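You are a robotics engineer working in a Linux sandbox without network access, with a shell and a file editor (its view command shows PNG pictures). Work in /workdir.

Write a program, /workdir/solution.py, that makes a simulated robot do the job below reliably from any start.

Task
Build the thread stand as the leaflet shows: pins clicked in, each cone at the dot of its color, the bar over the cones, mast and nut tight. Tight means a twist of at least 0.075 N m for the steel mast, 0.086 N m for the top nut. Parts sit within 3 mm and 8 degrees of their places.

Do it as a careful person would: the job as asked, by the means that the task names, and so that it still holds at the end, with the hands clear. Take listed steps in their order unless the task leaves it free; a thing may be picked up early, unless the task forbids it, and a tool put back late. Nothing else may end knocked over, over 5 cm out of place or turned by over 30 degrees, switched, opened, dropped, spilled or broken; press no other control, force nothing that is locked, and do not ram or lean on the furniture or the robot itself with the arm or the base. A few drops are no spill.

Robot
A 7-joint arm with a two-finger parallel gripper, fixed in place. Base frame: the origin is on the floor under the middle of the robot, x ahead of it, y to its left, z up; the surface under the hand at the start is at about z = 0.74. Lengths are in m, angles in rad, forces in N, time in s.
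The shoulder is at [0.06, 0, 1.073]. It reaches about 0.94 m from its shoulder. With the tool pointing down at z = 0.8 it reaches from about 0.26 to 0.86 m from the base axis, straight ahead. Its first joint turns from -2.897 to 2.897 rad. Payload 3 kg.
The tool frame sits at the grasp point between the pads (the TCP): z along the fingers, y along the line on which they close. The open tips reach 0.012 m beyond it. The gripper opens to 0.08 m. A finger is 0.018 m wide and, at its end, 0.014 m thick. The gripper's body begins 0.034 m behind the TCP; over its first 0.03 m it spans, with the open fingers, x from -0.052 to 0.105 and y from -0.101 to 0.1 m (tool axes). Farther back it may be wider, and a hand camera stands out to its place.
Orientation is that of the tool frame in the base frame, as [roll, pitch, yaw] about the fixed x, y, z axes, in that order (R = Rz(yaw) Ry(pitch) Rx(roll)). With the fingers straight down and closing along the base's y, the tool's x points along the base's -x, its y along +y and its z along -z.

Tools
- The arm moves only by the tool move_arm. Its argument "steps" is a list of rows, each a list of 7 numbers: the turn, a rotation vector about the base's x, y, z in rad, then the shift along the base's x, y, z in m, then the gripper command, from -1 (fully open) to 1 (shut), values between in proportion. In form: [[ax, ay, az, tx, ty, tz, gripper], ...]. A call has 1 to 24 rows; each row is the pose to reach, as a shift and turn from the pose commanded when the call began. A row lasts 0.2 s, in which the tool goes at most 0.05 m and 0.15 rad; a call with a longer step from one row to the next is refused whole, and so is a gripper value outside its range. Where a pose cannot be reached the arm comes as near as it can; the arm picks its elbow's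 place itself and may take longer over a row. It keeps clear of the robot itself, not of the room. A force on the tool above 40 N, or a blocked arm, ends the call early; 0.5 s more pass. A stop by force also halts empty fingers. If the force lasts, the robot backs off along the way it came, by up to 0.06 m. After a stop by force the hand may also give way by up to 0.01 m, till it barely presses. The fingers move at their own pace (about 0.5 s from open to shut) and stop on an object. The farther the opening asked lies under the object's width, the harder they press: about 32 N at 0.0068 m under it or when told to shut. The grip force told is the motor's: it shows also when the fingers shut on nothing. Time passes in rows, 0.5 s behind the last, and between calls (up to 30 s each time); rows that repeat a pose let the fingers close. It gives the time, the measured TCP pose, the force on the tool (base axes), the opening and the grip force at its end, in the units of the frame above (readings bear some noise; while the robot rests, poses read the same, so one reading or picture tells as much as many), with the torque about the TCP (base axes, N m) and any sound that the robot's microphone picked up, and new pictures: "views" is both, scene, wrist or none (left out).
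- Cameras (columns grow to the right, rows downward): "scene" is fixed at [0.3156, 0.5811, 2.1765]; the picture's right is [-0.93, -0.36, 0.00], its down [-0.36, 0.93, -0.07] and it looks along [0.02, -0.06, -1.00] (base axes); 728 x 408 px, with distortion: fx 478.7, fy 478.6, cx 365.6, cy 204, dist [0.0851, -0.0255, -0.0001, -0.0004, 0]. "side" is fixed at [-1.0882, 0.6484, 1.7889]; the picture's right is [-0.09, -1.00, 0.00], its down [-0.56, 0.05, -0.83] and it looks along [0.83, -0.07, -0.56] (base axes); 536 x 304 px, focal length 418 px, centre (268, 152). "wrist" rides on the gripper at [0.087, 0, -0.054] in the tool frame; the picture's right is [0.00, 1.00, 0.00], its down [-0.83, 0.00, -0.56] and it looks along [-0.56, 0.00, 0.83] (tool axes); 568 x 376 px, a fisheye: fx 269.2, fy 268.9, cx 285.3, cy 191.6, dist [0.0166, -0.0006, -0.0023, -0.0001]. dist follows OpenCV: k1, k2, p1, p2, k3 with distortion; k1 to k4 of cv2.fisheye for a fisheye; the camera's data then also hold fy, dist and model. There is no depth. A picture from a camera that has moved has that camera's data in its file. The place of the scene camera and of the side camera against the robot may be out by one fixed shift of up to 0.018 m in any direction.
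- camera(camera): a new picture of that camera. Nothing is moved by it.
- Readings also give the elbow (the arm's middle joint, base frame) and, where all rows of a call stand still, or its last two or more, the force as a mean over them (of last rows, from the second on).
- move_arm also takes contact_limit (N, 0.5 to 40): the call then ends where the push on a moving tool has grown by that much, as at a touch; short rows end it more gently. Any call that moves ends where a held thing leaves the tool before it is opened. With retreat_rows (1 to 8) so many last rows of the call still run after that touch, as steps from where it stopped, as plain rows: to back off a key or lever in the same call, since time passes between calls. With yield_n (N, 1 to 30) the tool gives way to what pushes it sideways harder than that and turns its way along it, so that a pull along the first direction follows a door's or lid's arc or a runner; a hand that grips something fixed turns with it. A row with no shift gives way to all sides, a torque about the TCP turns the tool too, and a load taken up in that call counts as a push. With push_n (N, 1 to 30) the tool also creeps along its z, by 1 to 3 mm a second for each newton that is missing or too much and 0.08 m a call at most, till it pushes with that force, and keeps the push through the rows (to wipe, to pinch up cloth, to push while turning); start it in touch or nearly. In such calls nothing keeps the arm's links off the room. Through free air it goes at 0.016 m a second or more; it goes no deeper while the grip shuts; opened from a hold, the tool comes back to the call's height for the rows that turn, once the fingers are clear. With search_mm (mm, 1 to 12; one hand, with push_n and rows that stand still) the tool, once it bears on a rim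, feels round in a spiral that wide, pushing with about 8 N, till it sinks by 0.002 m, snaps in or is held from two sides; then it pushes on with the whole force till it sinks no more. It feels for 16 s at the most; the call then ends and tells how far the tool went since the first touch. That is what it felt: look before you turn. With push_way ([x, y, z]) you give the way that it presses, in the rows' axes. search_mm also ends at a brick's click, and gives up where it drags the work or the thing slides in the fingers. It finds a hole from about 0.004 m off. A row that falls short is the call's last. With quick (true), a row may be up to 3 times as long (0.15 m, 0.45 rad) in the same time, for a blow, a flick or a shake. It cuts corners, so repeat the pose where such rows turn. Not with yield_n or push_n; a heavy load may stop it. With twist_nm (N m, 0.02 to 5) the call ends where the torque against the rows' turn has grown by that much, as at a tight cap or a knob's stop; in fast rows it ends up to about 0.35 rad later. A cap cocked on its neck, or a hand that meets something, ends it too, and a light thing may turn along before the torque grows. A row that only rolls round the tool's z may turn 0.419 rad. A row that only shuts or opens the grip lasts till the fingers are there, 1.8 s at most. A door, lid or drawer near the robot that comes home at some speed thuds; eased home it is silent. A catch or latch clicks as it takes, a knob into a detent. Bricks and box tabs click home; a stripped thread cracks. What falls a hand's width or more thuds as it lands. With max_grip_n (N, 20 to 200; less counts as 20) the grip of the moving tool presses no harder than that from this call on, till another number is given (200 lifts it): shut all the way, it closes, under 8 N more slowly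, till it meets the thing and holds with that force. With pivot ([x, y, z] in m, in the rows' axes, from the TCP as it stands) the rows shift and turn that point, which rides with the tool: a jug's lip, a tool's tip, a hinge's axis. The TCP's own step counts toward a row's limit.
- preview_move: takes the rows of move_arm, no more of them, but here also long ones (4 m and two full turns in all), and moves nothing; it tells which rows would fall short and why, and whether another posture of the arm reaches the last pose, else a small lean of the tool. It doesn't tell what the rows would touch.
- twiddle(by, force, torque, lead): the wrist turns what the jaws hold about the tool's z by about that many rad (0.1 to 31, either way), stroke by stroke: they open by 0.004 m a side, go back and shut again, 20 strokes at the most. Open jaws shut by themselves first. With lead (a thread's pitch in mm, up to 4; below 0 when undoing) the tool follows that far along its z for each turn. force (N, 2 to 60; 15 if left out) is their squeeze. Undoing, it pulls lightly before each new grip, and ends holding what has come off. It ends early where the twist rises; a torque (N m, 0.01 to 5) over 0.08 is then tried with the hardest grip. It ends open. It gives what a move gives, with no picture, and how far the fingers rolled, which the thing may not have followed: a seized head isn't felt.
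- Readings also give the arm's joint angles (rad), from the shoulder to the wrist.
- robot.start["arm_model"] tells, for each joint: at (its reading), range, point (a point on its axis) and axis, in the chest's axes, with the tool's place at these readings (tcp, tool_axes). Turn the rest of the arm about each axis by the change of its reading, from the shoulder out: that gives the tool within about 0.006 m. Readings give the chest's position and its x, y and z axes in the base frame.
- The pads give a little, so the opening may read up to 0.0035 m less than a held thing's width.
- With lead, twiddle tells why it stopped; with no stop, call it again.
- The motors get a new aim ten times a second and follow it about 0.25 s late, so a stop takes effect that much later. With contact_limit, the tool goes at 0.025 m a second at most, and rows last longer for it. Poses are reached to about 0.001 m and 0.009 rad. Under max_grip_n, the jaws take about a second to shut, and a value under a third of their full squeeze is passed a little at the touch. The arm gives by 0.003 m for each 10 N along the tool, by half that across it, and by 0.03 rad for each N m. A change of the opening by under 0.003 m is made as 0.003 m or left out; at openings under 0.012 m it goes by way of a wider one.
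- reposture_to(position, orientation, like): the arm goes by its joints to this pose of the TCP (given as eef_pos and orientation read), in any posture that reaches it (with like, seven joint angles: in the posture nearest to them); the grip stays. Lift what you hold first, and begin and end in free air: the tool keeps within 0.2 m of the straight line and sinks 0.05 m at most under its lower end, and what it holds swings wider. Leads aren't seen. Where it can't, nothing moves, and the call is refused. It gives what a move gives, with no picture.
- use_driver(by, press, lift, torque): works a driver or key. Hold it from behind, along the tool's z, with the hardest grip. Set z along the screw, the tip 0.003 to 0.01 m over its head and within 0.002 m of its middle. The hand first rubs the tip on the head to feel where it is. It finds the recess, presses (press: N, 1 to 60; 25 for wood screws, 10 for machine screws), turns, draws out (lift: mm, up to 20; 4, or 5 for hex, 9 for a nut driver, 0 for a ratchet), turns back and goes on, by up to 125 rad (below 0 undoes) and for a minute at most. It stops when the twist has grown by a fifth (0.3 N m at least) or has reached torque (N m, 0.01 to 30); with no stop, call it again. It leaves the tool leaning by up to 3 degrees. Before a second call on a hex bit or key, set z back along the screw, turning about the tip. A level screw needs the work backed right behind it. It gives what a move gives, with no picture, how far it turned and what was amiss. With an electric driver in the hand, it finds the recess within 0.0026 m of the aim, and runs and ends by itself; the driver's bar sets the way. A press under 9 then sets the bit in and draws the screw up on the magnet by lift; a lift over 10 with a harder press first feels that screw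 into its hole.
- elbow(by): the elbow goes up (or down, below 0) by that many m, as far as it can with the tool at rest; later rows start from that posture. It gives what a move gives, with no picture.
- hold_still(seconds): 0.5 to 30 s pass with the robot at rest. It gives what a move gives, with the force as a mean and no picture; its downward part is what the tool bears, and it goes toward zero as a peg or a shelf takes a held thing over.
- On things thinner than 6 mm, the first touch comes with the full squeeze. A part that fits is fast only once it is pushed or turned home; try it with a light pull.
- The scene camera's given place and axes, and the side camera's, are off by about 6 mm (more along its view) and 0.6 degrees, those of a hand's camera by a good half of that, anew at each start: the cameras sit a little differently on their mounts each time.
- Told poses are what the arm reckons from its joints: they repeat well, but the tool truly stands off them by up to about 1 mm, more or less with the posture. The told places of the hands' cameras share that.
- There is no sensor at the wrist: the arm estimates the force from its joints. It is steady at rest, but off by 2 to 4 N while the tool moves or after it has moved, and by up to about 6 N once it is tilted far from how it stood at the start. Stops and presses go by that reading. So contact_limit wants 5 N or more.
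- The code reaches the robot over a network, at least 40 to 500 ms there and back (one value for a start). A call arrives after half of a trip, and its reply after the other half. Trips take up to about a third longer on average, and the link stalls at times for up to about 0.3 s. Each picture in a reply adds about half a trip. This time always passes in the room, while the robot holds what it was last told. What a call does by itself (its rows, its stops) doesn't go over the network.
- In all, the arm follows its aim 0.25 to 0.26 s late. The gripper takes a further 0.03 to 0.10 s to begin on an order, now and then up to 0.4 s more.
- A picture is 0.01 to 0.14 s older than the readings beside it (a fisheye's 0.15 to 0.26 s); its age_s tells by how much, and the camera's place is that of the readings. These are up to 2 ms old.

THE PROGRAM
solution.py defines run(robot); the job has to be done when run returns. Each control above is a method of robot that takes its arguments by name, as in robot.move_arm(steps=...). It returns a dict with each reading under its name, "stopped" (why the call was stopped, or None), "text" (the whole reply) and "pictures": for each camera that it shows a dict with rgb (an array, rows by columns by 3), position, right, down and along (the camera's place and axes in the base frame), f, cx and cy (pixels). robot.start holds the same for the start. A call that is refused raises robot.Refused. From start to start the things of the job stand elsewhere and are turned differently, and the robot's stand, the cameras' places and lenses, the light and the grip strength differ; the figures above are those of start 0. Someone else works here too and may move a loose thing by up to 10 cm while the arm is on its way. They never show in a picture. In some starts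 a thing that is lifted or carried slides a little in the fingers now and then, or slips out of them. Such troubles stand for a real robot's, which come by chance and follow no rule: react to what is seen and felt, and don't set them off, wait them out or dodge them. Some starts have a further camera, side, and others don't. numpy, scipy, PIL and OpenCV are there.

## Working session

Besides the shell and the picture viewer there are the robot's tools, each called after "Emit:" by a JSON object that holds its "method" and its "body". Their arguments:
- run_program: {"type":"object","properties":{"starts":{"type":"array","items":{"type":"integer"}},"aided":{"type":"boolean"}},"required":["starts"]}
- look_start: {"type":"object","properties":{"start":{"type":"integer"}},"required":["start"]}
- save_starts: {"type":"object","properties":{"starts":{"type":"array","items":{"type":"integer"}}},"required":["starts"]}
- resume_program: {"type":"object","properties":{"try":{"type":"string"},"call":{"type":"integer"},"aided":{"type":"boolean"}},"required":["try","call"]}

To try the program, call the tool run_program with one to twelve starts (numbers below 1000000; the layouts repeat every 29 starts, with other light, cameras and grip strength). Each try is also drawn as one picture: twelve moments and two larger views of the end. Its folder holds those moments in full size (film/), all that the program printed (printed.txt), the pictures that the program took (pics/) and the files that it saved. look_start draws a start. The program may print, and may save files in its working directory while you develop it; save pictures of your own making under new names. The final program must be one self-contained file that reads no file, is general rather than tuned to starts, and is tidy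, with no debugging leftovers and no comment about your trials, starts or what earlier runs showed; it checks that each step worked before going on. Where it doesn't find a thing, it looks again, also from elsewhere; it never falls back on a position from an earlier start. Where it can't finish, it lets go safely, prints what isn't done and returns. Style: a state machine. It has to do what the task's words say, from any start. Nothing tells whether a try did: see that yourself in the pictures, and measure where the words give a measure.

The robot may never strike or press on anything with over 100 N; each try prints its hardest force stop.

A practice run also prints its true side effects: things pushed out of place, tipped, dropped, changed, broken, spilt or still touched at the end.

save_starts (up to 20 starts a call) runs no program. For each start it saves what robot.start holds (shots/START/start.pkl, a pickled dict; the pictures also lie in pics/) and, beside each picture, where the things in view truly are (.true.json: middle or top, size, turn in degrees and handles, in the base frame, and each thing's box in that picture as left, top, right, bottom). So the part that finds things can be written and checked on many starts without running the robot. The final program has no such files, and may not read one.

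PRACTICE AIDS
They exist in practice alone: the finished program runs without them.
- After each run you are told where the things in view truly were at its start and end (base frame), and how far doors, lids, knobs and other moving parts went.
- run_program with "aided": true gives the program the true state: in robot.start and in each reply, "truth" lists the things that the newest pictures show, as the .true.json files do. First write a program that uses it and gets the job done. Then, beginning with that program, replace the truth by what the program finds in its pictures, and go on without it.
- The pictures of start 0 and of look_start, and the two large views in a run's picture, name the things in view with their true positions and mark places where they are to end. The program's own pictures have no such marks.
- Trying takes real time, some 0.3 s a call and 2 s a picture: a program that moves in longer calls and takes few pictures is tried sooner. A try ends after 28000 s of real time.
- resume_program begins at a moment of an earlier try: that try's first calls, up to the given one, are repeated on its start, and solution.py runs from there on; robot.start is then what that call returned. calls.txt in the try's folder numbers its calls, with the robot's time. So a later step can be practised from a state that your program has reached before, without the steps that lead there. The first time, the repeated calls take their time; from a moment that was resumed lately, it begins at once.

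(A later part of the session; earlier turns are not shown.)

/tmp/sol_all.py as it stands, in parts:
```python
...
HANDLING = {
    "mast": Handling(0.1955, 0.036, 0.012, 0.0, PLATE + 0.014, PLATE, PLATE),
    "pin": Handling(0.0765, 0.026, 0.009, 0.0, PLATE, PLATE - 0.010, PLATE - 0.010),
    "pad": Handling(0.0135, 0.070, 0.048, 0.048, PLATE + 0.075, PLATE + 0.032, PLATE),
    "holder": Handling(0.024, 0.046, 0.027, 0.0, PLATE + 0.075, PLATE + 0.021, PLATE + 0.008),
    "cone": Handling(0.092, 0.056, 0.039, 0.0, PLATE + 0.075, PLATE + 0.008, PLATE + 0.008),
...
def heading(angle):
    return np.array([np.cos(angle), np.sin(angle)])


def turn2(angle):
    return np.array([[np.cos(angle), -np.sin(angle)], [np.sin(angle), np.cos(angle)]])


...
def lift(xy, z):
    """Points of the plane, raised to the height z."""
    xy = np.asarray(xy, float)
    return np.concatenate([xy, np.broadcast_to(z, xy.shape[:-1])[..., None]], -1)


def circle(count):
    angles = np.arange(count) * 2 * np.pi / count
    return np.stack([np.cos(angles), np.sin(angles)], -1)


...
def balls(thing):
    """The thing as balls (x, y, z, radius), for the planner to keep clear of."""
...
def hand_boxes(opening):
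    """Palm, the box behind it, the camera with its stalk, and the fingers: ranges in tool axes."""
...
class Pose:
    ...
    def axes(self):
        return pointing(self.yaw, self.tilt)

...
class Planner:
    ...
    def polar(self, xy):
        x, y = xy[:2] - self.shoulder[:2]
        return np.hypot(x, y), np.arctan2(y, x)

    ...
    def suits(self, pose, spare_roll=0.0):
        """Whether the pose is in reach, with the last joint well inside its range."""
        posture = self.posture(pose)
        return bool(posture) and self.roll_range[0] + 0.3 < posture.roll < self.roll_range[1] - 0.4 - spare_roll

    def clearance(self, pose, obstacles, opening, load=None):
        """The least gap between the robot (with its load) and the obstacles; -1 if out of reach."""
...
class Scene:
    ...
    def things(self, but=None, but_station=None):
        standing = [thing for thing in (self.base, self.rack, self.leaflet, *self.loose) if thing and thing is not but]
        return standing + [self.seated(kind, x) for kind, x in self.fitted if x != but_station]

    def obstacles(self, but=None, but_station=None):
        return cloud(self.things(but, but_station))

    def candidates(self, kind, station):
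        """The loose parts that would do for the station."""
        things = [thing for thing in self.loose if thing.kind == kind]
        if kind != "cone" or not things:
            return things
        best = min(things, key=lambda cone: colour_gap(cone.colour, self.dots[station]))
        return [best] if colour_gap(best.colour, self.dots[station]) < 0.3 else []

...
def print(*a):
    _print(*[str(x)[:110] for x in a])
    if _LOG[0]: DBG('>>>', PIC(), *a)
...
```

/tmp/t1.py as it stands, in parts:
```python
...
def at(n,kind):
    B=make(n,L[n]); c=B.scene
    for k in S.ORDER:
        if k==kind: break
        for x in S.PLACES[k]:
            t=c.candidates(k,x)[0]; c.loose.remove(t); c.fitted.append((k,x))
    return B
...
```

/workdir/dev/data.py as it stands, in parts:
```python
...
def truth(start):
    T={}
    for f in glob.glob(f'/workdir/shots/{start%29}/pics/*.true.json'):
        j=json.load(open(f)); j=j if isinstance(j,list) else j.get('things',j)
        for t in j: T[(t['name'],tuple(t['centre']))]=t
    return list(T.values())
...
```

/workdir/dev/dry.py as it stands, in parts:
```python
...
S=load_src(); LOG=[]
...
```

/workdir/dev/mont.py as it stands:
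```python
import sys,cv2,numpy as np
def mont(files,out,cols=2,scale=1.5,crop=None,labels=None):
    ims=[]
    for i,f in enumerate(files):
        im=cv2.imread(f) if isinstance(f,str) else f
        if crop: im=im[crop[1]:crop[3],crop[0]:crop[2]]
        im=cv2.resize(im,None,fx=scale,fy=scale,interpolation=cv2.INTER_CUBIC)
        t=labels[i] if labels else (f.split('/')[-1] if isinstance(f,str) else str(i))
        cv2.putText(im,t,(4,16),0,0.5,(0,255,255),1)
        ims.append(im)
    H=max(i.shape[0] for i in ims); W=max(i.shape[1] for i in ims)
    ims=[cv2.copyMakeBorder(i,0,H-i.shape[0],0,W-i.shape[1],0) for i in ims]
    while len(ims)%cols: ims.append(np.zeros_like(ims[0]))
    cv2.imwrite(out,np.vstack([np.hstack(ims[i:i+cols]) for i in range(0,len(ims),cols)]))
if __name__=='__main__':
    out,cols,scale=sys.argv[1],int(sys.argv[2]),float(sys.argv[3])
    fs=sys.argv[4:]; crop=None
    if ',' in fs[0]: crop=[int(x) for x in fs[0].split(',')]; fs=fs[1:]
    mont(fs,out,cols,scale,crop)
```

```bash
cd /workdir; cat runs/023_start17/debug.txt | cut -c1-230
```

```text
mount [-3.03  0.55 -2.92] [ 0.17 -0.07 -0.16] views 21 az [ -4.12 109.32]
survey c23/p21 base(0.432,0.381,-48) rack(0.285,0.677,134) leaf(0.598,0.578,318) bar(0.250,0.298,144) pin(0.347,0.614,134) pin(0.318,0.644,134) pin(0.288,0.674,134) pin(0.258,0.704,134) mast(0.222,0.741,134) cone(0.686,0.111) cone
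== mast 0.0 from [0.22 0.74] r 0.76 tilt 0 merit 1.00 rel 22 -> 26 
   !! 27 elbow out of reach [1.464, 0.848, -0.408, 0.89, 0.307, 1.452, -0.599]
  rod 0.72
  seen [-0.32 -0.16]
  there True c28/p24
  at [0.12 0.43 0.5 ] swivel 19
  grip 0.0117 28.3 c34/p25
  base 8 (([0.09, 0.15]), (-0.005969595918561124))
  arrive c37/p27 0.0117
   !! 38 elbow out of reach [1.183, -0.293, -0.485, 2.494, -0.175, 0.92, -0.429]
  base 8 (([-0.3 , -0.21]), (0.03442131253458345))
  over [0.06 0.07 2.2 ] swivel 3
  lowered [ 0.5  -0.17 -8.9 ]
  quarter 4.7997 None
  twiddle 0.9518 19.548 None None
  twiddle 0.9503 3.927 None the twist at the wrist rose to the torque asked for
  base 8 (([ 0.16, -0.06]), (-0.012313197649754339))
  rod stands 0.7107
  done c53/p29 276.6 
== pin -0.055 from [0.35 0.61] r 0.68 tilt -30 merit 0.72 rel -105 -> 20 
   !! 56 elbow out of reach [0.468, 0.106, 0.391, 2.04, 0.553, 1.084, 1.269]
  rod 0.65
  seen [-0.19 -0.83]
  there True c57/p32
  at [-0.04  0.37 -0.1 ] swivel -18
  grip 0.009 28.1 c63/p33
  base 8 (([0.04, 0.3 ]), (0.063814278000594))
  arrive c66/p35 0.0087
   !! 67 elbow out of reach [0.81, 0.864, 0.232, 0.869, -0.318, 1.932, -0.279]
  base 7 (([-0.15, -0.19]), (-0.03858808613798234))
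  over [-0.19 -0.33  2.5 ] swivel -8
  lowered [ 0.46 -0.52 -5.  ]
  press 25 snap 0.2001
  base 7 (([0.22, 0.21]), (-0.07087995854993201))
  rod stands 0.3552
  done c78/p37 345.1 
== pin 0.055 from [0.32 0.64] r 0.69 tilt -30 merit 0.71 rel -108 -> -28 
   !! 82 elbow out of reach [0.641, 0.12, 0.297, 2.053, 0.585, 1.021, 1.311]
  rod 0.72
  seen [-0.08 -0.51]
  there True c83/p40
  at [ 0.27 -0.12  0.1 ] swivel -14
  grip 0.0085 28.0 c89/p41
  base 7 (([-0.24, -0.77]), (0.61834759107272))
  arrive c92/p43 0.0085
   !! 93 elbow out of reach [0.412, 0.41, 0.213, 1.644, 0.12, 1.573, 0.389]
  base 4 (([0.21, 0.86]), (-0.5353527304089729))
  over [-0.01  0.03  2.5 ] swivel -7
  lowered [ 0.26 -0.47 -5.  ]
  press 25 snap 0.4013
  base 6 (([-0.15, -0.54]), (-0.06762121070597528))
  rod stands 0.4527
  done c104/p45 412.1 
== pin -0.125 from [0.26 0.7 ] r 0.73 tilt 0 merit 0.96 rel 56 -> 23 
   !! 108 elbow out of reach [1.112, 0.817, 0.185, 0.932, -0.136, 1.412, -1.004]
  rod 0.6
  seen [-0.52  0.25]
  there True c109/p48
  at [-0.59  0.42  0.9 ] swivel -9
  grip 0.0083 28.6 c115/p49
  base 6 (([0.04, 0.28]), (0.043776495469395556))
  arrive c118/p51 0.008
   !! 119 elbow out of reach [0.955, 0.007, -0.051, 2.227, 0.005, 0.911, 0.164]
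  base 3 [[-0.3, -0.3], [-0.3, -0.4], [-0.3, -0.6]]
  over [ 0.25 -0.27  2.6 ] swivel 0
  lowered [ 0.65  0.33 -5.1 ]
  press 25 snap -0.0001
  base 5 (([0.29, 0.26]), (-0.06416735899000572))
  rod stands 0.3109
  done c130/p53 476.0 
== pin 0.125 from [0.29 0.67] r 0.71 tilt 4 merit 0.93 rel 19 -> -30 
   ** unwind [ 1.18  0.29  0.19  1.79 -0.05  1.   -0.18]
   ** unwound [ 1.36  0.23 -0.    1.66  0.02  1.19 -0.22]
   !! 137 elbow out of reach [1.159, 0.487, -0.079, 1.457, 0.077, 1.14, -0.51]
  rod 0.71
  seen [-0.01  0.04]
  there True c138/p57
  at [ 0.06 -0.22 -0.3 ] swivel 1
  grip 0.0083 28.1 c144/p58
  base 5 (([-0.06,  0.1 ]), (0.04779467789439383))
  arrive c147/p60 0.009
   !! 148 elbow out of reach [1.011, -0.113, -0.318, 2.351, -0.045, 0.834, -0.012]
  base 3 [[0.3, 0.5], [0.5, 0.2], [0.5, 0.2]]
  over [-0.08  0.73  2.5 ] swivel 8
  lowered [ 0.43 -0.04 -5.7 ]
  press 25 snap 0.0031
  base 4 (([-0.22, -0.27]), (-0.1095127192140694))
  rod stands 0.4106
  done c160/p62 548.4 
== pad -0.055 from [0.07 0.5 ] r 0.50 tilt -8 merit 0.68 rel 32 -> 120 
   !! 163 elbow out of reach [1.457, -0.007, 0.131, 2.142, -0.086, 1.133, -0.463]
  seen [-0.34 -0.93]
  there True c165/p65
  at [-0.3  -0.04 12.56] swivel -1
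>>> c166/p65 pick: the fingers did not get round the pad
   ** unwind [ 1.52  0.49  0.02  2.29 -0.19  0.49 -0.38]
   ** unwound [ 1.43 -0.12  0.13  2.05 -0.06  1.33 -0.51]
  sits None
  sits None
  sits None
  sits None
  sits None
  sits None
  sits None
  sits None
  sits None
  sits None
  sits None
  sits None
  sits None
  sits None
  sits None
  sits None
  sits None
  sits None
  sits None
  sits None
  sits None
  sits None
  sits None
  sits None
  sits None
  sits None
  sits None
  sits None
  sits None
  sits None
  sits None
  sits None
  sits None
  sits None
  sits None
  sits None
  sits None
  sits None
  sits None
  sits None
  sits None
  sits None
  sits None
  sits None
  sits None
  sits None
  sits None
  sits None
  sits None
  sits None
  sits None
  sits None
  sits None
  sits None
  sits None
  sits None
  sits None
  sits None
  sits None
  sits None
  sits None
  sits None
  sits None
  sits None
  sits None
  sits None
  sits None
  sits None
  sits None
  sits None
  sits None
  sits None
  sits None
  sits None
  sits None
  sits None
survey c188/p84 base(0.432,0.381,-48) rack(0.282,0.681,134) leaf(0.598,0.581,318) bar(0.250,0.297,144) cone(0.686,0.110) cone(0.679,0.351) cone(0.749,0.184) cone(0.572,0.136) cone(0.619,0.190) cone(0.607,0.043) pad(0.137,0.661) pa
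== pad -0.055 from [0.07 0.5 ] r 0.50 tilt -8 merit 0.69 rel 32 -> 120 
   !! 190 elbow out of reach [1.695, -0.017, -0.112, 2.122, -0.075, 1.155, -0.475]
  seen [ 0.55 -1.67]
  there True c192/p87
  at [ 0.58 -0.28  0.26] swivel 5
  grip 0.049 2.8 c198/p88
  base 4 (([-0.25, -0.23]), (-0.03261253242240656))
  arrive c201/p90 0.049
   !! 202 elbow out of reach [1.459, -0.246, -0.545, 2.461, -0.337, 0.852, -1.861]
  base 3 (([ 0.16, -0.8 ]), (0.03660555557927465))
  felt [231 319] [232 319]
  over [-0.38  0.11  2.4 ] swivel 12
  lowered [  0.32  -0.09 -43.  ]
  base 4 (([0.02, 0.9 ]), (-0.042901438488308796))
  sits [-0.68  0.05]
  done c211/p92 731.9 
== pad 0.055 from [0.14 0.66] r 0.67 tilt -4 merit 0.61 rel -23 -> -48 
   !! 214 elbow out of reach [1.869, 0.461, -0.518, 1.536, 0.253, 1.278, 0.257]
  seen [-0.47 -0.23]
  there True c216/p95
  at [ 0.09  0.22 -0.2 ] swivel 17
   !! 221 move_arm None stopped in row 3: the held thing left the tool; the commanded pose is now the measured one
   !! 222 move_arm None stopped in row 2: the held thing left the tool; the commanded pose is now the measured one
  grip 0.0485 2.6 c224/p96
  base 4 (([0.13, 0.22]), (-0.017238189574207252))
  arrive c227/p98 0.0485
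   !! 228 elbow out of reach [1.655, -0.182, -0.827, 2.34, -0.089, 0.972, 1.025]
  base 2 [[0.4, -0.0], [0.5, -0.3]]
  felt [231 315] [228 316]
  over [-0.3  -0.52  2.6 ] swivel 19
  lowered [  0.53  -0.02 -42.7 ]
  base 4 (([-0.52,  0.03]), (-0.01406403537887484))
  sits [0.98 0.36]
  done c237/p100 801.6 
== pad -0.125 from [0.46 0.53] r 0.66 tilt -12 merit 0.88 rel 27 -> 33 
   !! 239 elbow out of reach [1.332, 0.721, -0.578, 1.141, 0.265, 1.559, -0.586]
  seen [-0.66 -0.81]
  there True c241/p103
  at [-0.38  0.12 -0.21] swivel 26
  grip 0.0488 3.3 c247/p104
  base 4 (([0.1 , 0.02]), (0.09447571337353508))
  arrive c249/p106 0.0488
   !! 250 elbow out of reach [1.33, 0.328, -0.483, 1.773, 0.148, 1.281, -0.113]
  base 2 [[-0.0, -0.2], [-0.0, -0.3]]
  felt [230 321] [230 321]
  over [ 0.16 -0.38  2.4 ] swivel 9
  lowered [  0.06  -0.68 -43.4 ]
  base 4 (([-0.13,  0.05]), (-0.05980033270868492))
  sits [-0.48  1.  ]
  done c260/p108 863.6 
== pad 0.125 from [0.52 0.46] r 0.65 tilt -20 merit 0.74 rel -45 -> -90 
   !! 262 elbow out of reach [0.775, 0.827, -0.274, 0.867, 0.393, 1.759, 0.574]
  seen [-0.01  0.24]
  there True c264/p111
  at [-0.18 -0.56  0.75] swivel 8
  grip 0.049 3.3 c270/p112
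  base 4 (([-0.21,  0.32]), (0.01971191501901891))
  arrive c274/p114 0.049
   !! 275 elbow out of reach [1.005, -0.367, -0.492, 2.679, -0.311, 0.456, -2.998]
  base 2 [[0.7, -0.4], [0.8, -0.4]]
  felt [228 326] [228 327]
  over [ 0.04 -0.19  2.3 ] swivel 3
  lowered [ -0.46  -0.19 -42.7 ]
  base 4 (([-0.24,  0.37]), (-0.09232051457230617))
  sits [-0.12 -0.09]
  done c287/p116 939.9 
== holder -0.055 from [0.61 0.47] r 0.72 tilt -8 merit 0.65 rel 20 -> 120 
   !! 289 elbow out of reach [0.785, 0.812, -0.115, 0.881, 0.038, 1.588, -0.346]
  seen [-0.61  0.44]
  there True c291/p119
  at [ 0.04  0.22 -0.7 ] swivel 6
  grip 0.0269 27.9 c297/p120
  base 4 (([-0.31, -0.59]), (0.02702082527475273))
  arrive c300/p122 0.0269
   !! 301 elbow out of reach [0.848, -0.209, 0.056, 2.466, -0.159, 0.819, -1.99]
  base 3 (([ 0.19, -0.34]), (0.07477143101055808))
  over [0.67 0.16 2.7 ] swivel -0
  lowered [ -0.33  -0.44 -54.5 ]
  base 4 (([-0.29,  1.01]), (0.011113733415221514))
  holder [[-0.8500000238418579, -0.11999999731779099, -0.03999999910593033], [-0.7699999809265137, -0.11999999731779099, -0.03999999910593033], [-0.7900000214576721, -0.11999999731779099, -0.029999999329447746], [-0.82999998331069
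  done c310/p124 1003.9 
== holder 0.055 from [0.25 0.52] r 0.55 tilt -4 merit 0.62 rel 30 -> -48 
   !! 312 elbow out of reach [0.983, 0.08, 0.253, 2.014, -0.054, 1.11, -0.482]
  seen [-0.64 -0.45]
  there True c314/p127
  at [-0.16 -0.35 -0.3 ] swivel -4
  grip 0.0267 27.6 c320/p128
  base 4 (([ 0.25, -0.36]), (-0.4021157146844453))
  arrive c323/p130 0.0267
   !! 324 elbow out of reach [0.784, -0.127, 0.03, 2.349, 0.072, 0.955, 0.913]
  base 2 [[0.6, 0.4], [0.9, 0.5]]
  over [0.31 0.31 2.5 ] swivel 2
  lowered [  0.51  -0.19 -54.1 ]
  base 4 (([-0.71, -0.42]), (0.3397376677208993))
  holder [[-1.0800000429153442, -0.11999999731779099, -0.029999999329447746], [-0.8399999737739563, -0.10999999940395355, -0.029999999329447746], [-0.5799999833106995, -0.11999999731779099, -0.029999999329447746], [-0.340000003576
  done c333/p132 1066.0 
== holder -0.125 from [0.37 0.69] r 0.76 tilt 0 merit 0.90 rel -16 -> 33 
   !! 335 elbow out of reach [1.038, 0.693, 0.188, 1.115, -0.117, 1.342, 0.333]
  seen [-0.86  0.32]
  there True c337/p135
  at [-0.01  0.43  0.4 ] swivel -9
  grip 0.0262 28.0 c343/p136
  base 4 (([-0.06,  0.11]), (0.030579210769122355))
  arrive c346/p138 0.0262
   !! 347 elbow out of reach [0.768, 0.03, 0.129, 2.171, 0.0, 0.941, -0.007]
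  base 2 [[-0.7, -0.2], [-0.6, -0.3]]
  over [0.28 0.29 1.8 ] swivel -4
  lowered [  0.58  -0.01 -53.4 ]
  base 4 (([0.31, 0.33]), (0.03922858016958324))
  holder [[-1.059999942779541, -0.11999999731779099, -0.03999999910593033], [-0.5799999833106995, -0.11999999731779099, -0.029999999329447746], [-0.6200000047683716, -0.12999999523162842, -0.03999999910593033], [-0.529999971389770
  done c356/p140 1124.6 
== holder 0.125 from [0.52 0.  ] r 0.46 tilt -25 merit 0.80 rel -110 -> -80 
   !! 359 elbow out of reach [0.08, -0.346, -0.433, 2.496, 0.354, 0.983, 1.384]
>>> c360/p142 inspect: the holder is no longer where it was
   ** unwind [ 0.2   0.22 -0.32  2.52  1.07  0.57  0.84]
   ** unwound [ 0.14 -0.4  -0.34  2.39  0.34  1.08  1.59]
  holder [[nan, nan, nan], [nan, nan, nan], [nan, nan, nan], [nan, nan, nan], [nan, nan, nan]]
  holder [[nan, nan, nan], [nan, nan, nan], [nan, nan, nan], [nan, nan, nan], [nan, nan, nan]]
  holder [[-0.10000000149011612, -0.009999999776482582, 0.009999999776482582], [-0.44999998807907104, 0.07999999821186066, 0.07999999821186066], [-0.8100000023841858, 0.12999999523162842, 0.10000000149011612], [-0.6000000238418579
  holder [[-1.1799999475479126, 0.33000001311302185, 0.3799999952316284], [-0.9399999976158142, 0.25, 0.27000001072883606], [-1.0, 0.17000000178813934, 0.17000000178813934], [-1.059999942779541, 0.20000000298023224, 0.289999991655
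  holder [[-1.4700000286102295, 0.5, 0.699999988079071], [-1.0299999713897705, 0.25999999046325684, 0.33000001311302185], [-1.7100000381469727, 0.38999998569488525, 0.44999998807907104], [-1.2000000476837158, 0.2800000011920929, 0
  holder [[-1.5199999809265137, 0.5099999904632568, 0.699999988079071], [-1.6299999952316284, 0.41999998688697815, 0.5799999833106995], [-1.659999966621399, 0.30000001192092896, 0.38999998569488525], [-1.5499999523162842, 0.409999
  holder [[-1.6100000143051147, 0.4699999988079071, 0.6800000071525574], [-1.659999966621399, 0.4399999976158142, 0.5600000023841858], [-1.2100000381469727, 0.23000000417232513, 0.25], [-1.4299999475479126, 0.44999998807907104, 0.
  holder [[-1.350000023841858, 0.4699999988079071, 0.6000000238418579], [-1.2100000381469727, 0.28999999165534973, 0.36000001430511475], [-1.1100000143051147, 0.20000000298023224, 0.1899999976158142], [-1.3700000047683716, 0.41999
  holder [[-1.0800000429153442, 0.30000001192092896, 0.3100000023841858], [-1.059999942779541, 0.25999999046325684, 0.3100000023841858], [-1.0800000429153442, 0.14000000059604645, 0.18000000715255737], [-1.1699999570846558, 0.2399
  holder [[nan, nan, nan], [nan, nan, nan], [nan, nan, nan], [nan, nan, nan], [nan, nan, nan]]
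  holder [[nan, nan, nan], [nan, nan, nan], [nan, nan, nan], [nan, nan, nan], [nan, nan, nan]]
  holder [[nan, nan, nan], [nan, nan, nan], [nan, nan, nan], [nan, nan, nan], [nan, nan, nan]]
  holder [[nan, nan, nan], [nan, nan, nan], [nan, nan, nan], [nan, nan, nan], [nan, nan, nan]]
  holder [[nan, nan, nan], [nan, nan, nan], [nan, nan, nan], [nan, nan, nan], [nan, nan, nan]]
  holder [[nan, nan, nan], [nan, nan, nan], [nan, nan, nan], [nan, nan, nan], [nan, nan, nan]]
  holder [[nan, nan, nan], [nan, nan, nan], [nan, nan, nan], [nan, nan, nan], [nan, nan, nan]]
  holder [[nan, nan, nan], [nan, nan, nan], [nan, nan, nan], [nan, nan, nan], [nan, nan, nan]]
  holder [[nan, nan, nan], [nan, nan, nan], [nan, nan, nan], [nan, nan, nan], [nan, nan, nan]]
  holder [[nan, nan, nan], [nan, nan, nan], [nan, nan, nan], [nan, nan, nan], [nan, nan, nan]]
survey c383/p161 base(0.432,0.381,-48) rack(0.283,0.681,134) leaf(0.599,0.581,318) bar(0.251,0.297,144) cone(0.686,0.111) cone(0.679,0.351) cone(0.749,0.184) cone(0.619,0.189) cone(0.572,0.136) cone(0.608,0.042) hold(0.572,-0.019)
== holder 0.125 from [ 0.57 -0.02] r 0.51 tilt -20 merit 0.55 rel -68 -> -90 
   !! 387 elbow out of reach [0.405, 0.18, -0.712, 1.923, 0.401, 1.328, 0.764]
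  seen [ 1.28 -0.39]
  there True c389/p164
  at [-0.06  0.19  0.1 ] swivel 16
  grip 0.0274 27.8 c395/p165
  base 4 (([-0.62, -0.2 ]), (-0.022136634887920916))
  arrive c399/p167 0.0274
   !! 400 elbow out of reach [0.997, -0.363, -0.483, 2.679, -0.29, 0.452, -3.016]
  base 2 [[1.0, 0.1], [1.1, 0.0]]
  over [-0.23  0.93  3.3 ] swivel 2
  lowered [  0.07   0.43 -54.3 ]
  base 4 (([-0.53,  0.15]), (-0.030144397957472365))
  holder [[-0.6899999976158142, -0.11999999731779099, -0.03999999910593033], [-0.5400000214576721, -0.11999999731779099, -0.03999999910593033], [-0.3799999952316284, -0.11999999731779099, -0.029999999329447746], [-0.37999999523162
  done c412/p169 1316.7 
== cone -0.055 from [0.62 0.19] r 0.59 tilt -16 merit 0.75 rel 41 -> 30 
   !! 414 elbow out of reach [0.6, 0.454, -0.201, 1.473, -0.079, 1.45, -0.62]
  seen [-0.3   0.26]
  there True c416/p172
  at [-0.25  0.18  0.3 ] swivel 8
  grip 0.0391 27.6 c422/p173
  base 4 (([0.15, 0.12]), (0.019532222013460044))
  arrive c425/p175 0.0391
   !! 426 elbow out of reach [0.867, 0.045, 0.056, 1.953, -0.133, 1.393, -0.471]
  base 4 (([-0.36, -0.09]), (0.02624078666586688))
  over [ 0.48 -0.28  2.9 ] swivel -0
  lowered [  0.32  -0.08 -67.4 ]
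  base 4 (([ 0.47, -0.28]), (-0.026496905573747873))
  sits [-0.42  0.3 ]
  done c437/p177 1381.8 
== cone 0.055 from [0.57 0.14] r 0.53 tilt -16 merit 0.76 rel 95 -> -38 
   !! 439 elbow out of reach [0.623, -0.017, -0.159, 2.15, -0.326, 1.065, -1.288]
  seen [-0.29 -0.29]
  there True c441/p180
  at [0.55 0.69 0.  ] swivel 6
  grip 0.0391 28.0 c447/p181
  base 4 (([-0.17,  0.22]), (-0.005477330862928598))
  arrive c450/p183 0.0391
   !! 451 elbow out of reach [0.688, 0.014, -0.017, 1.998, 0.166, 1.356, 0.576]
  base 4 (([0.26, 0.04]), (-0.007809747281233006))
  over [-0.24  0.08  2.6 ] swivel 2
  lowered [  0.16   0.18 -67.5 ]
  base 4 (([-0.2 ,  0.23]), (-0.00350436423171551))
  sits [0.2  0.74]
  done c462/p185 1446.8 
== cone -0.125 from [0.69 0.11] r 0.64 tilt 0 merit 0.92 rel -10 -> 33 
   !! 464 elbow out of reach [0.485, 0.328, -0.356, 1.705, 0.127, 1.129, 0.093]
  seen [0.41 0.23]
  there True c466/p188
  at [0.07 0.51 0.6 ] swivel 10
  grip 0.0386 27.9 c472/p189
  base 4 (([-0.31, -0.23]), (0.015625005733880745))
  arrive c475/p191 0.0386
   !! 476 elbow out of reach [0.897, 0.033, 0.002, 2.168, -0.003, 0.944, 0.0]
  base 2 [[-0.2, -0.2], [-0.2, -0.2]]
  over [-0.29  0.53  2.  ] swivel -0
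  lowered [ -0.88   1.52 -68.2 ]
  base 4 (([0.19, 0.18]), (0.037489303087083155))
  sits [-1.17  1.77]
  done c487/p193 1511.4 
== cone 0.125 from [0.68 0.35] r 0.71 tilt 0 merit 0.91 rel 20 -> -40 
   !! 489 elbow out of reach [0.62, 0.579, -0.138, 1.307, 0.079, 1.255, -0.396]
  seen [-0.25 -0.1 ]
  there True c491/p196
  at [0.28 0.04 0.1 ] swivel 6
  grip 0.0386 28.9 c497/p197
  base 4 (([ 0.06, -0.03]), (-0.05108453329984536))
  arrive c499/p199 0.0386
   !! 500 elbow out of reach [0.773, 0.012, -0.077, 2.203, 0.002, 0.923, 0.129]
  base 2 [[0.3, 0.2], [0.3, 0.2]]
  over [ 0.36 -0.13  2.6 ] swivel 2
  lowered [  1.16   0.55 -67.6 ]
  base 4 (([-0.24, -0.12]), (0.0005649484810902822))
  sits [1.12 0.9 ]
  done c511/p201 1571.7 
== bar 0.0 from [0.25 0.3 ] r 0.35 tilt -20 merit 0.87 rel 87 -> 86 
   !! 513 elbow out of reach [1.213, -0.452, 0.147, 2.574, -0.279, 1.173, -1.042]
  seen [-1.21  0.44]
  there True c514/p203
  at [0.17 0.01 0.45] swivel 1
  grip 0.0177 28.0 c520/p204
  base 3 (([-0.39, -0.32]), (-0.0029544673776007936))
  arrive c522/p206 0.0177
   !! 523 elbow out of reach [1.114, -0.173, -0.105, 2.438, -0.492, 0.784, -1.658]
  base 0 []
  over [-0.09  0.    2.2 ] swivel 1
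  lowered [  0.11   0.7  -19.7 ]
  base 4 (([0.52, 0.47]), (0.04008650766767726))
  done c534/p208 1622.8 skew -0.3
== nut 0.0 from [0.45 0.14] r 0.41 tilt -12 merit 0.70 rel 41 -> 26 
   !! 536 elbow out of reach [0.775, -0.206, -0.318, 2.316, -0.192, 1.206, -0.492]
  seen [-0.57  1.01]
  there False c538/p211
>>> c538/p211 pick: the nut is no longer where it was
   ** unwind [ 0.71  0.34 -0.31  2.56 -0.06  0.43 -0.58]
   ** unwound [ 0.36 -0.36  0.04  2.29 -0.12  1.37 -0.62]
survey c561/p230 base(0.432,0.381,-48) rack(0.283,0.682,134) leaf(0.595,0.582,318) cone(0.749,0.184) cone(0.608,0.043) nut(0.446,0.136)
== nut 0.0 from [0.45 0.14] r 0.41 tilt -12 merit 0.70 rel 41 -> 26 
   !! 565 elbow out of reach [0.658, -0.201, -0.204, 2.316, -0.169, 1.206, -0.513]
  seen [-0.45  0.47]
  there False c567/p233
>>> c567/p233 pick: the nut is no longer where it was
   ** unwind [ 0.6   0.33 -0.22  2.56 -0.14  0.43 -0.53]
   ** unwound [ 0.36 -0.35  0.04  2.29 -0.12  1.37 -0.62]
survey c592/p254 base(0.432,0.381,-48) rack(0.283,0.681,134) leaf(0.599,0.581,318) cone(0.749,0.184) cone(0.608,0.043) nut(0.446,0.136)
== nut 0.0 from [0.45 0.14] r 0.41 tilt -12 merit 0.70 rel 41 -> 26 
   !! 596 elbow out of reach [0.794, -0.208, -0.335, 2.314, -0.195, 1.208, -0.492]
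  seen [-0.67  0.31]
  there False c598/p257
  at [ 0.08 -0.37 -0.4 ] swivel 10
  grip 0.0267 28.3 c604/p258
  base 4 (([-0.05,  0.18]), (0.024939212581925496))
  arrive c607/p260 0.0267
   !! 608 elbow out of reach [0.969, -0.016, -0.178, 2.176, -0.112, 1.171, -0.415]
  base 4 (([-0.12, -0.45]), (-0.01110884399260491))
  over [-0.33  0.45  2.3 ] swivel 1
  lowered [ 0.47  0.15 -4.1 ]
  quarter 5.7011 None
  twiddle 0.9876 19.373 None None
  twiddle 0.9847 15.708 None None
  twiddle 0.9844 0.733 None the twist at the wrist rose to the torque asked for
  base 4 (([0.11, 0.38]), (-0.029401730922427698))
  sits [0.04 0.07]
  done c628/p262 2081.2 skew -1.3
>>> c631/p262 The stand is built.
```

View /workdir/runs/023_start17/film.png

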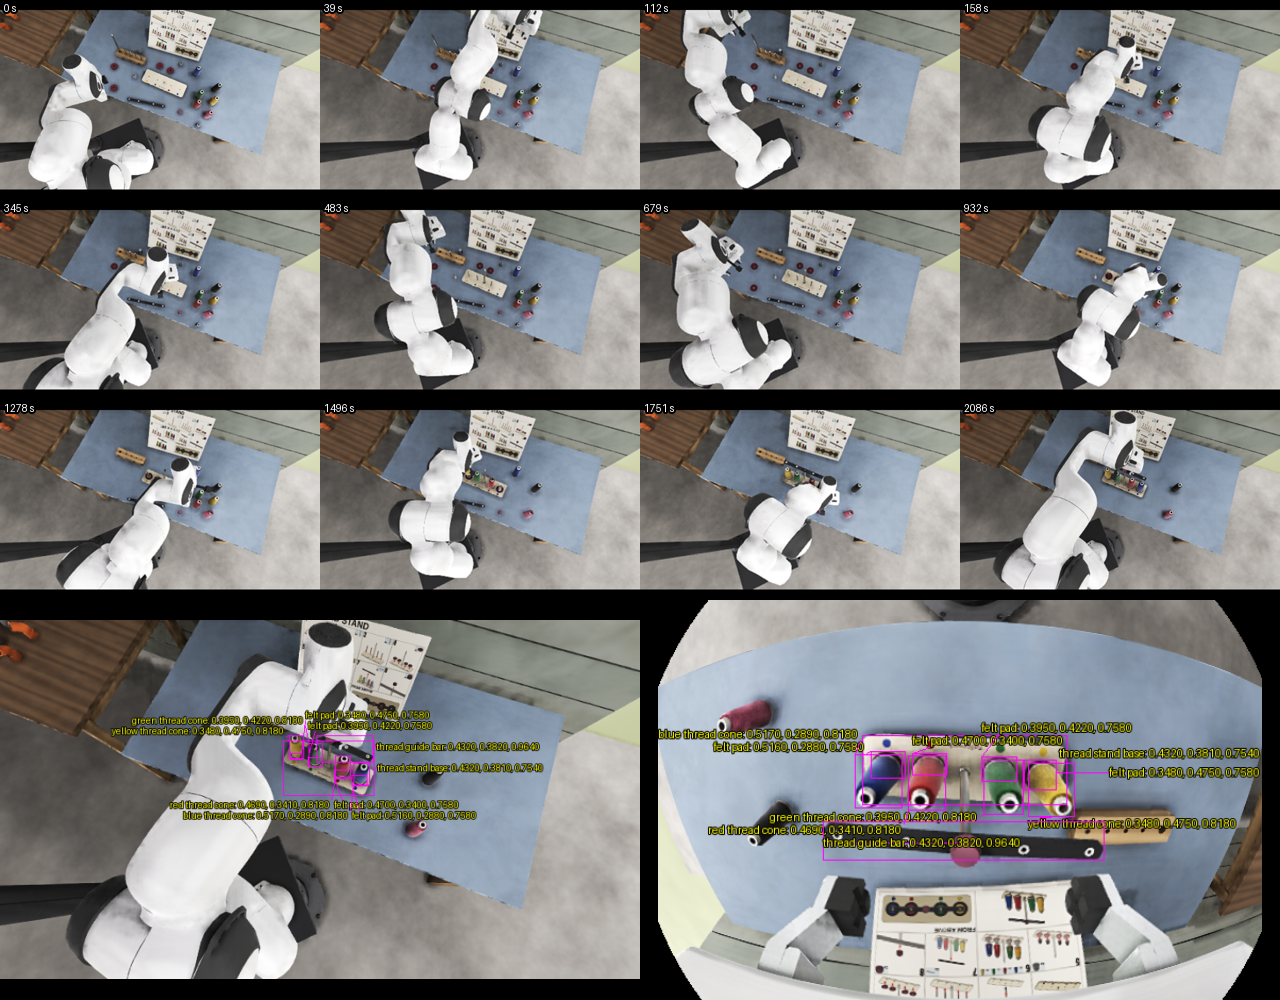

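```bash
cd /workdir
sed -n '164,168p;131,135p' runs/023_start17/calls.txt | cut -c1-260; cat dev/pv.py; python3 dev/pv.py 023 3 0.75 65 210 211 142 87 88
```

```text
131 483.1 s move_arm
132 487.4 s move_arm
133 488.6 s move_arm
134 489.9 s reposture_to
135 492.8 s move_arm
164 570.9 s move_arm
165 575.2 s move_arm
166 576.7 s move_arm
167 591.6 s move_arm
168 592.6 s move_arm
# usage: pv.py run cols scale [crop] idx...   (idx = n-th wrist picture)
import sys,glob; sys.path.insert(0,'/workdir/dev')
from mont import mont
r=glob.glob(f'/workdir/runs/{sys.argv[1]}*')[0]; F=sorted(glob.glob(r+'/pics/*_wrist.png'),key=lambda f:int(f.split('/')[-1].split('_')[0]))
a=sys.argv[4:]; crop=None
if ',' in a[0]: crop=[int(x) for x in a[0].split(',')]; a=a[1:]
mont([F[int(i)] for i in a],'/workdir/v/a.png',int(sys.argv[2]),float(sys.argv[3]),crop,labels=a)
```

View /workdir/v/a.png

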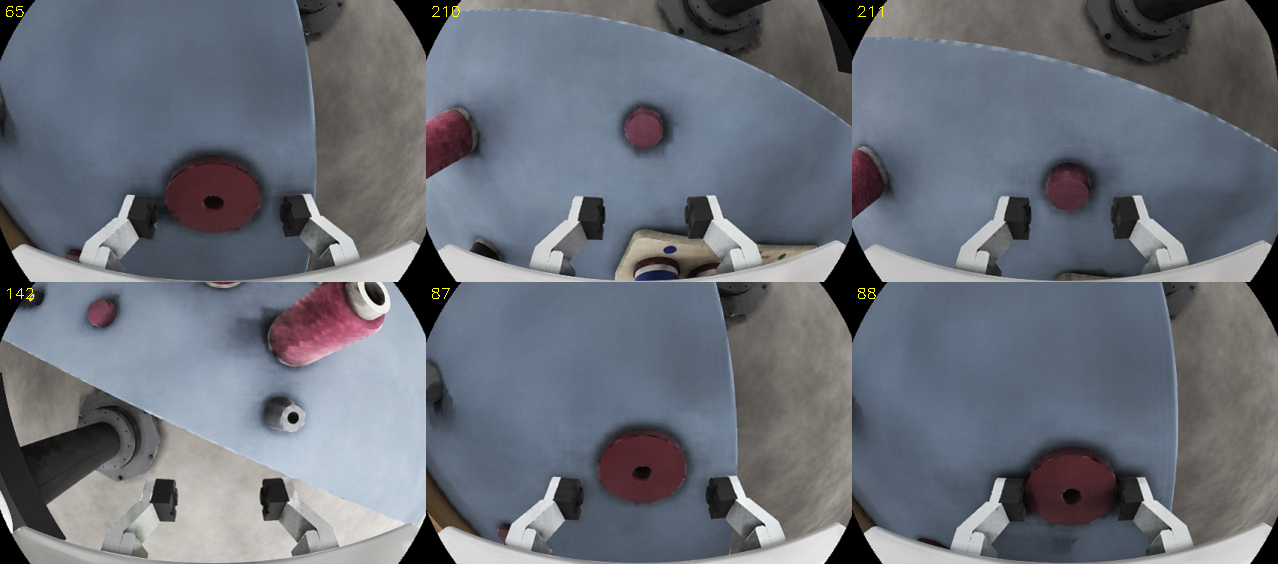

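```bash
cd /workdir; cat > /tmp/t3.py <<'E'
import sys; sys.path.insert(0,'/tmp')
from t1 import *
for n,k in ((0,'pad'),(11,'pad'),(2,'holder'),(1,'holder')):
    B=at(n,k); c=B.scene; P=B.planner
    t=max(c.candidates(k,0),key=lambda t:P.polar(t.xy)[0]); r,az=P.polar(t.xy); h=S.HANDLING[k]
    print(n,k,t.xy,round(r,3))
    for inset in (0,0.008,0.014):
      out=[]
      for tilt in np.radians([-50,-45,-40,-35,-30,-25,-20,20,26,30]):
        tips = S.TABLE + 0.0013 + 0.012 * np.cos(tilt) + 0.009 * abs(np.sin(tilt)); best=(-9,'')
        for d in np.radians(np.arange(-180,180,5)):
            p=S.Pose(S.lift(t.xy-inset*S.heading(az),max(tips,S.TABLE+h.hold_at)),az+d,tilt)
            if not P.suits(p): continue
            g=P.clearance(p,c.obstacles(but=t),h.opening)
            if g>best[0]:
                who=min(c.things(but=t),key=lambda u:P.clearance(p,S.balls(u),h.opening)); g0=P.clearance(p,np.zeros((0,4)),h.opening)
                best=(g,f'{np.degrees(tilt):.0f}/{np.degrees(d):.0f}:{g*1e3:.0f}{who.kind[:4] if g<g0 else "T"}')
        if best[1]: out.append(best[1])
      print('   ',inset,' '.join(out))
E
time python3 /tmp/t3.py 2>&1
```

```text
0 pad [0.18 0.84] 0.851
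    0 -50/135:-2T -45/135:2rack -40/140:-4rack -35/140:-2rack -30/150:-12leaf -25/160:-22leaf 26/-25:-17leaf 30/-30:-15rack
    0.008 -50/130:-2T -45/130:3rack -40/135:-3rack -35/135:-2rack -30/145:-5leaf -25/145:-8leaf -20/-180:-25leaf 20/0:-25leaf 26/-20:-19rack 30/-30:-14rack
    0.014 -50/130:-2T -45/125:0rack -40/130:-1rack -35/130:-1rack -30/135:-6rack -25/145:-5rack -20/150:-11leaf 20/-30:-17rack 26/-25:-18rack 30/-45:-12rack
11 pad [0.47 0.78] 0.876
    0 
    0.008 -50/150:-2T -45/150:3T -35/165:14T
    0.014 -50/145:-2T -45/145:3T -40/150:9T -35/155:14T -30/165:20T 30/-15:-7T
2 holder [0.87 0.27] 0.857
    0 -50/150:-28cone -45/-140:-30cone -40/140:-30pin -35/145:-15pin -30/160:-4cone -25/170:-10cone 26/-15:-6cone 30/-20:-4cone
    0.008 -50/-130:-25cone -45/-135:-28cone -40/135:-24pin -35/140:-18cone -30/150:-6cone -25/155:-6cone 26/-30:-6leaf 30/35:-3cone
    0.014 -50/-130:-27cone -45/-130:-24cone -40/130:-16leaf -35/135:-17cone -30/155:-8cone -25/150:-5cone -20/160:-9cone 20/-20:-9cone 26/40:4cone 30/40:0T
1 holder [0.86 0.26] 0.84
    0 -50/-150:6T -45/-145:11T -40/-140:17T -35/150:-14mast -30/165:-18mast -25/-175:-13mast -20/-175:-7mast 20/25:11mast 26/25:8T 30/20:0T
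    0.008 -50/-150:6T -45/-150:11T -40/-140:17T -35/-130:22T -30/160:-17mast -25/-175:-15mast -20/-175:-8mast 20/40:20T 26/25:8T 30/20:0T
    0.014 -50/-150:6T -45/-145:11T -40/-145:17T -35/-130:22T -30/155:-18mast -25/-175:-17mast -20/-175:-9mast 20/40:20T 26/25:8T 30/25:0T
real	0m11.890s
user	0m11.447s
sys	0m0.239s
```

```bash
cd /workdir; cat > /tmp/t4.py <<'E'
import sys; sys.path.insert(0,'/tmp')
from t1 import *
import matplotlib; matplotlib.use('Agg'); import matplotlib.pyplot as plt
E
python3 -c "import matplotlib" 2>&1; cat > dev/draw.py <<'E'
import cv2,numpy as np
def draw(S,B,poses=(),size=430):
    im=np.full((size,size,3),255,np.uint8); k=size/1.25
    f=lambda xy:(int((xy[0]+0.2)*k),int(size-(xy[1]+0.15)*k))
    for r in (0.4,0.79,0.87): cv2.circle(im,f(B.planner.shoulder),int(r*k),(220,220,220),1)
    for t in B.scene.things():
        col={'cone':(0,160,0),'pad':(0,0,255),'holder':(120,120,120),'nut':(255,0,255),'rack':(0,120,200),'leaflet':(200,200,0),'base':(180,220,230)}.get(t.kind,(0,0,0))
        if t.kind=='cone' and t.colour is not None and not np.any(t.colour): col=(255,0,0)
        for b in S.balls(t): cv2.circle(im,f(b),max(1,int(b[3]*k*(0.2 if t.kind=='leaflet' else 1))),col,1)
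    for p in poses:
        for bx in S.hand_boxes(0.05):
            c=np.array(np.meshgrid(*bx)).reshape(3,-1).T@p.axes.T+p.position
            cv2.polylines(im,[cv2.convexHull(np.array([f(x) for x in c]))],True,(255,120,0),1)
    return im
E
cat > /tmp/t4.py <<'E'
import sys; sys.path.insert(0,'/tmp')
from t1 import *
from draw import draw
cv2.imwrite('/workdir/v/a.png',np.hstack([draw(S,at(n,k)) for n,k in ((0,'pad'),(11,'pad'),(2,'holder'))]))
for n in range(29):
    T=truth(n); b=[t for t in T if 'base' in t['name']][0]; bar=[t for t in T if 'bar' in t['name']][0]
    d=np.array(bar['centre'][:2])-b['centre'][:2]; own=d@S.turn2(np.radians(b['yaw']))
    far=sorted(((round(float(np.hypot(t['centre'][0]-0.06,t['centre'][1])),3),t['name'].split()[-1]) for t in T),reverse=True)[:3]
    print(n,'bar',np.abs(own).round(3),(bar['yaw']-b['yaw']+90)%180-90,[x for x in far if x[0]>0.8])
E
python3 /tmp/t4.py
```

```text
Traceback (most recent call last):
  File "<string>", line 1, in <module>
    import matplotlib
ModuleNotFoundError: No module named 'matplotlib'
0 bar [0.02 0.19] -7.0 [(0.853, 'pad')]
1 bar [0.05 0.21] 6.0 [(0.84, 'holder')]
2 bar [0.01 0.11] -3.0 [(0.858, 'holder')]
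3 bar [0.02 0.14] -2.0 []
4 bar [0.07 0.18] -8.0 []
5 bar [0.07 0.14] 10.0 [(0.82, 'pad')]
6 bar [0.13 0.19] -9.0 [(0.835, 'pad')]
7 bar [0.21 0.04] -82.0 [(0.836, 'cone')]
8 bar [0.02 0.29] 5.0 [(0.811, 'pad')]
9 bar [0.  0.1] 2.0 []
10 bar [0.01 0.18] 3.0 [(0.826, 'pad')]
11 bar [0.   0.15] 3.0 [(0.875, 'pad'), (0.85, 'holder')]
12 bar [0.05 0.15] -15.0 []
13 bar [0.01 0.13] -9.0 [(0.875, 'pad'), (0.802, 'holder')]
14 bar [0.01 0.16] 1.0 [(0.83, 'pad')]
15 bar [0.03 0.17] 6.0 [(0.809, 'pad')]
16 bar [0.02 0.16] -9.0 [(0.826, 'cone')]
17 bar [0.06 0.19] 12.0 []
18 bar [0.11 0.23] 27.0 []
19 bar [0.03 0.17] 11.0 []
20 bar [0.04 0.27] -5.0 []
21 bar [0.02 0.2 ] 1.0 [(0.814, 'pad')]
22 bar [0.03 0.22] -4.0 []
23 bar [0.08 0.19] 1.0 [(0.806, 'cone')]
24 bar [0.01 0.16] 4.0 [(0.847, 'cone')]
25 bar [0.08 0.28] -25.0 [(0.837, 'cone')]
26 bar [0.02 0.18] 2.0 []
27 bar [0.   0.12] 0.0 [(0.874, 'cone'), (0.852, 'pad'), (0.818, 'cone')]
28 bar [0.03 0.17] -3.0 [(0.887, 'cone')]
```

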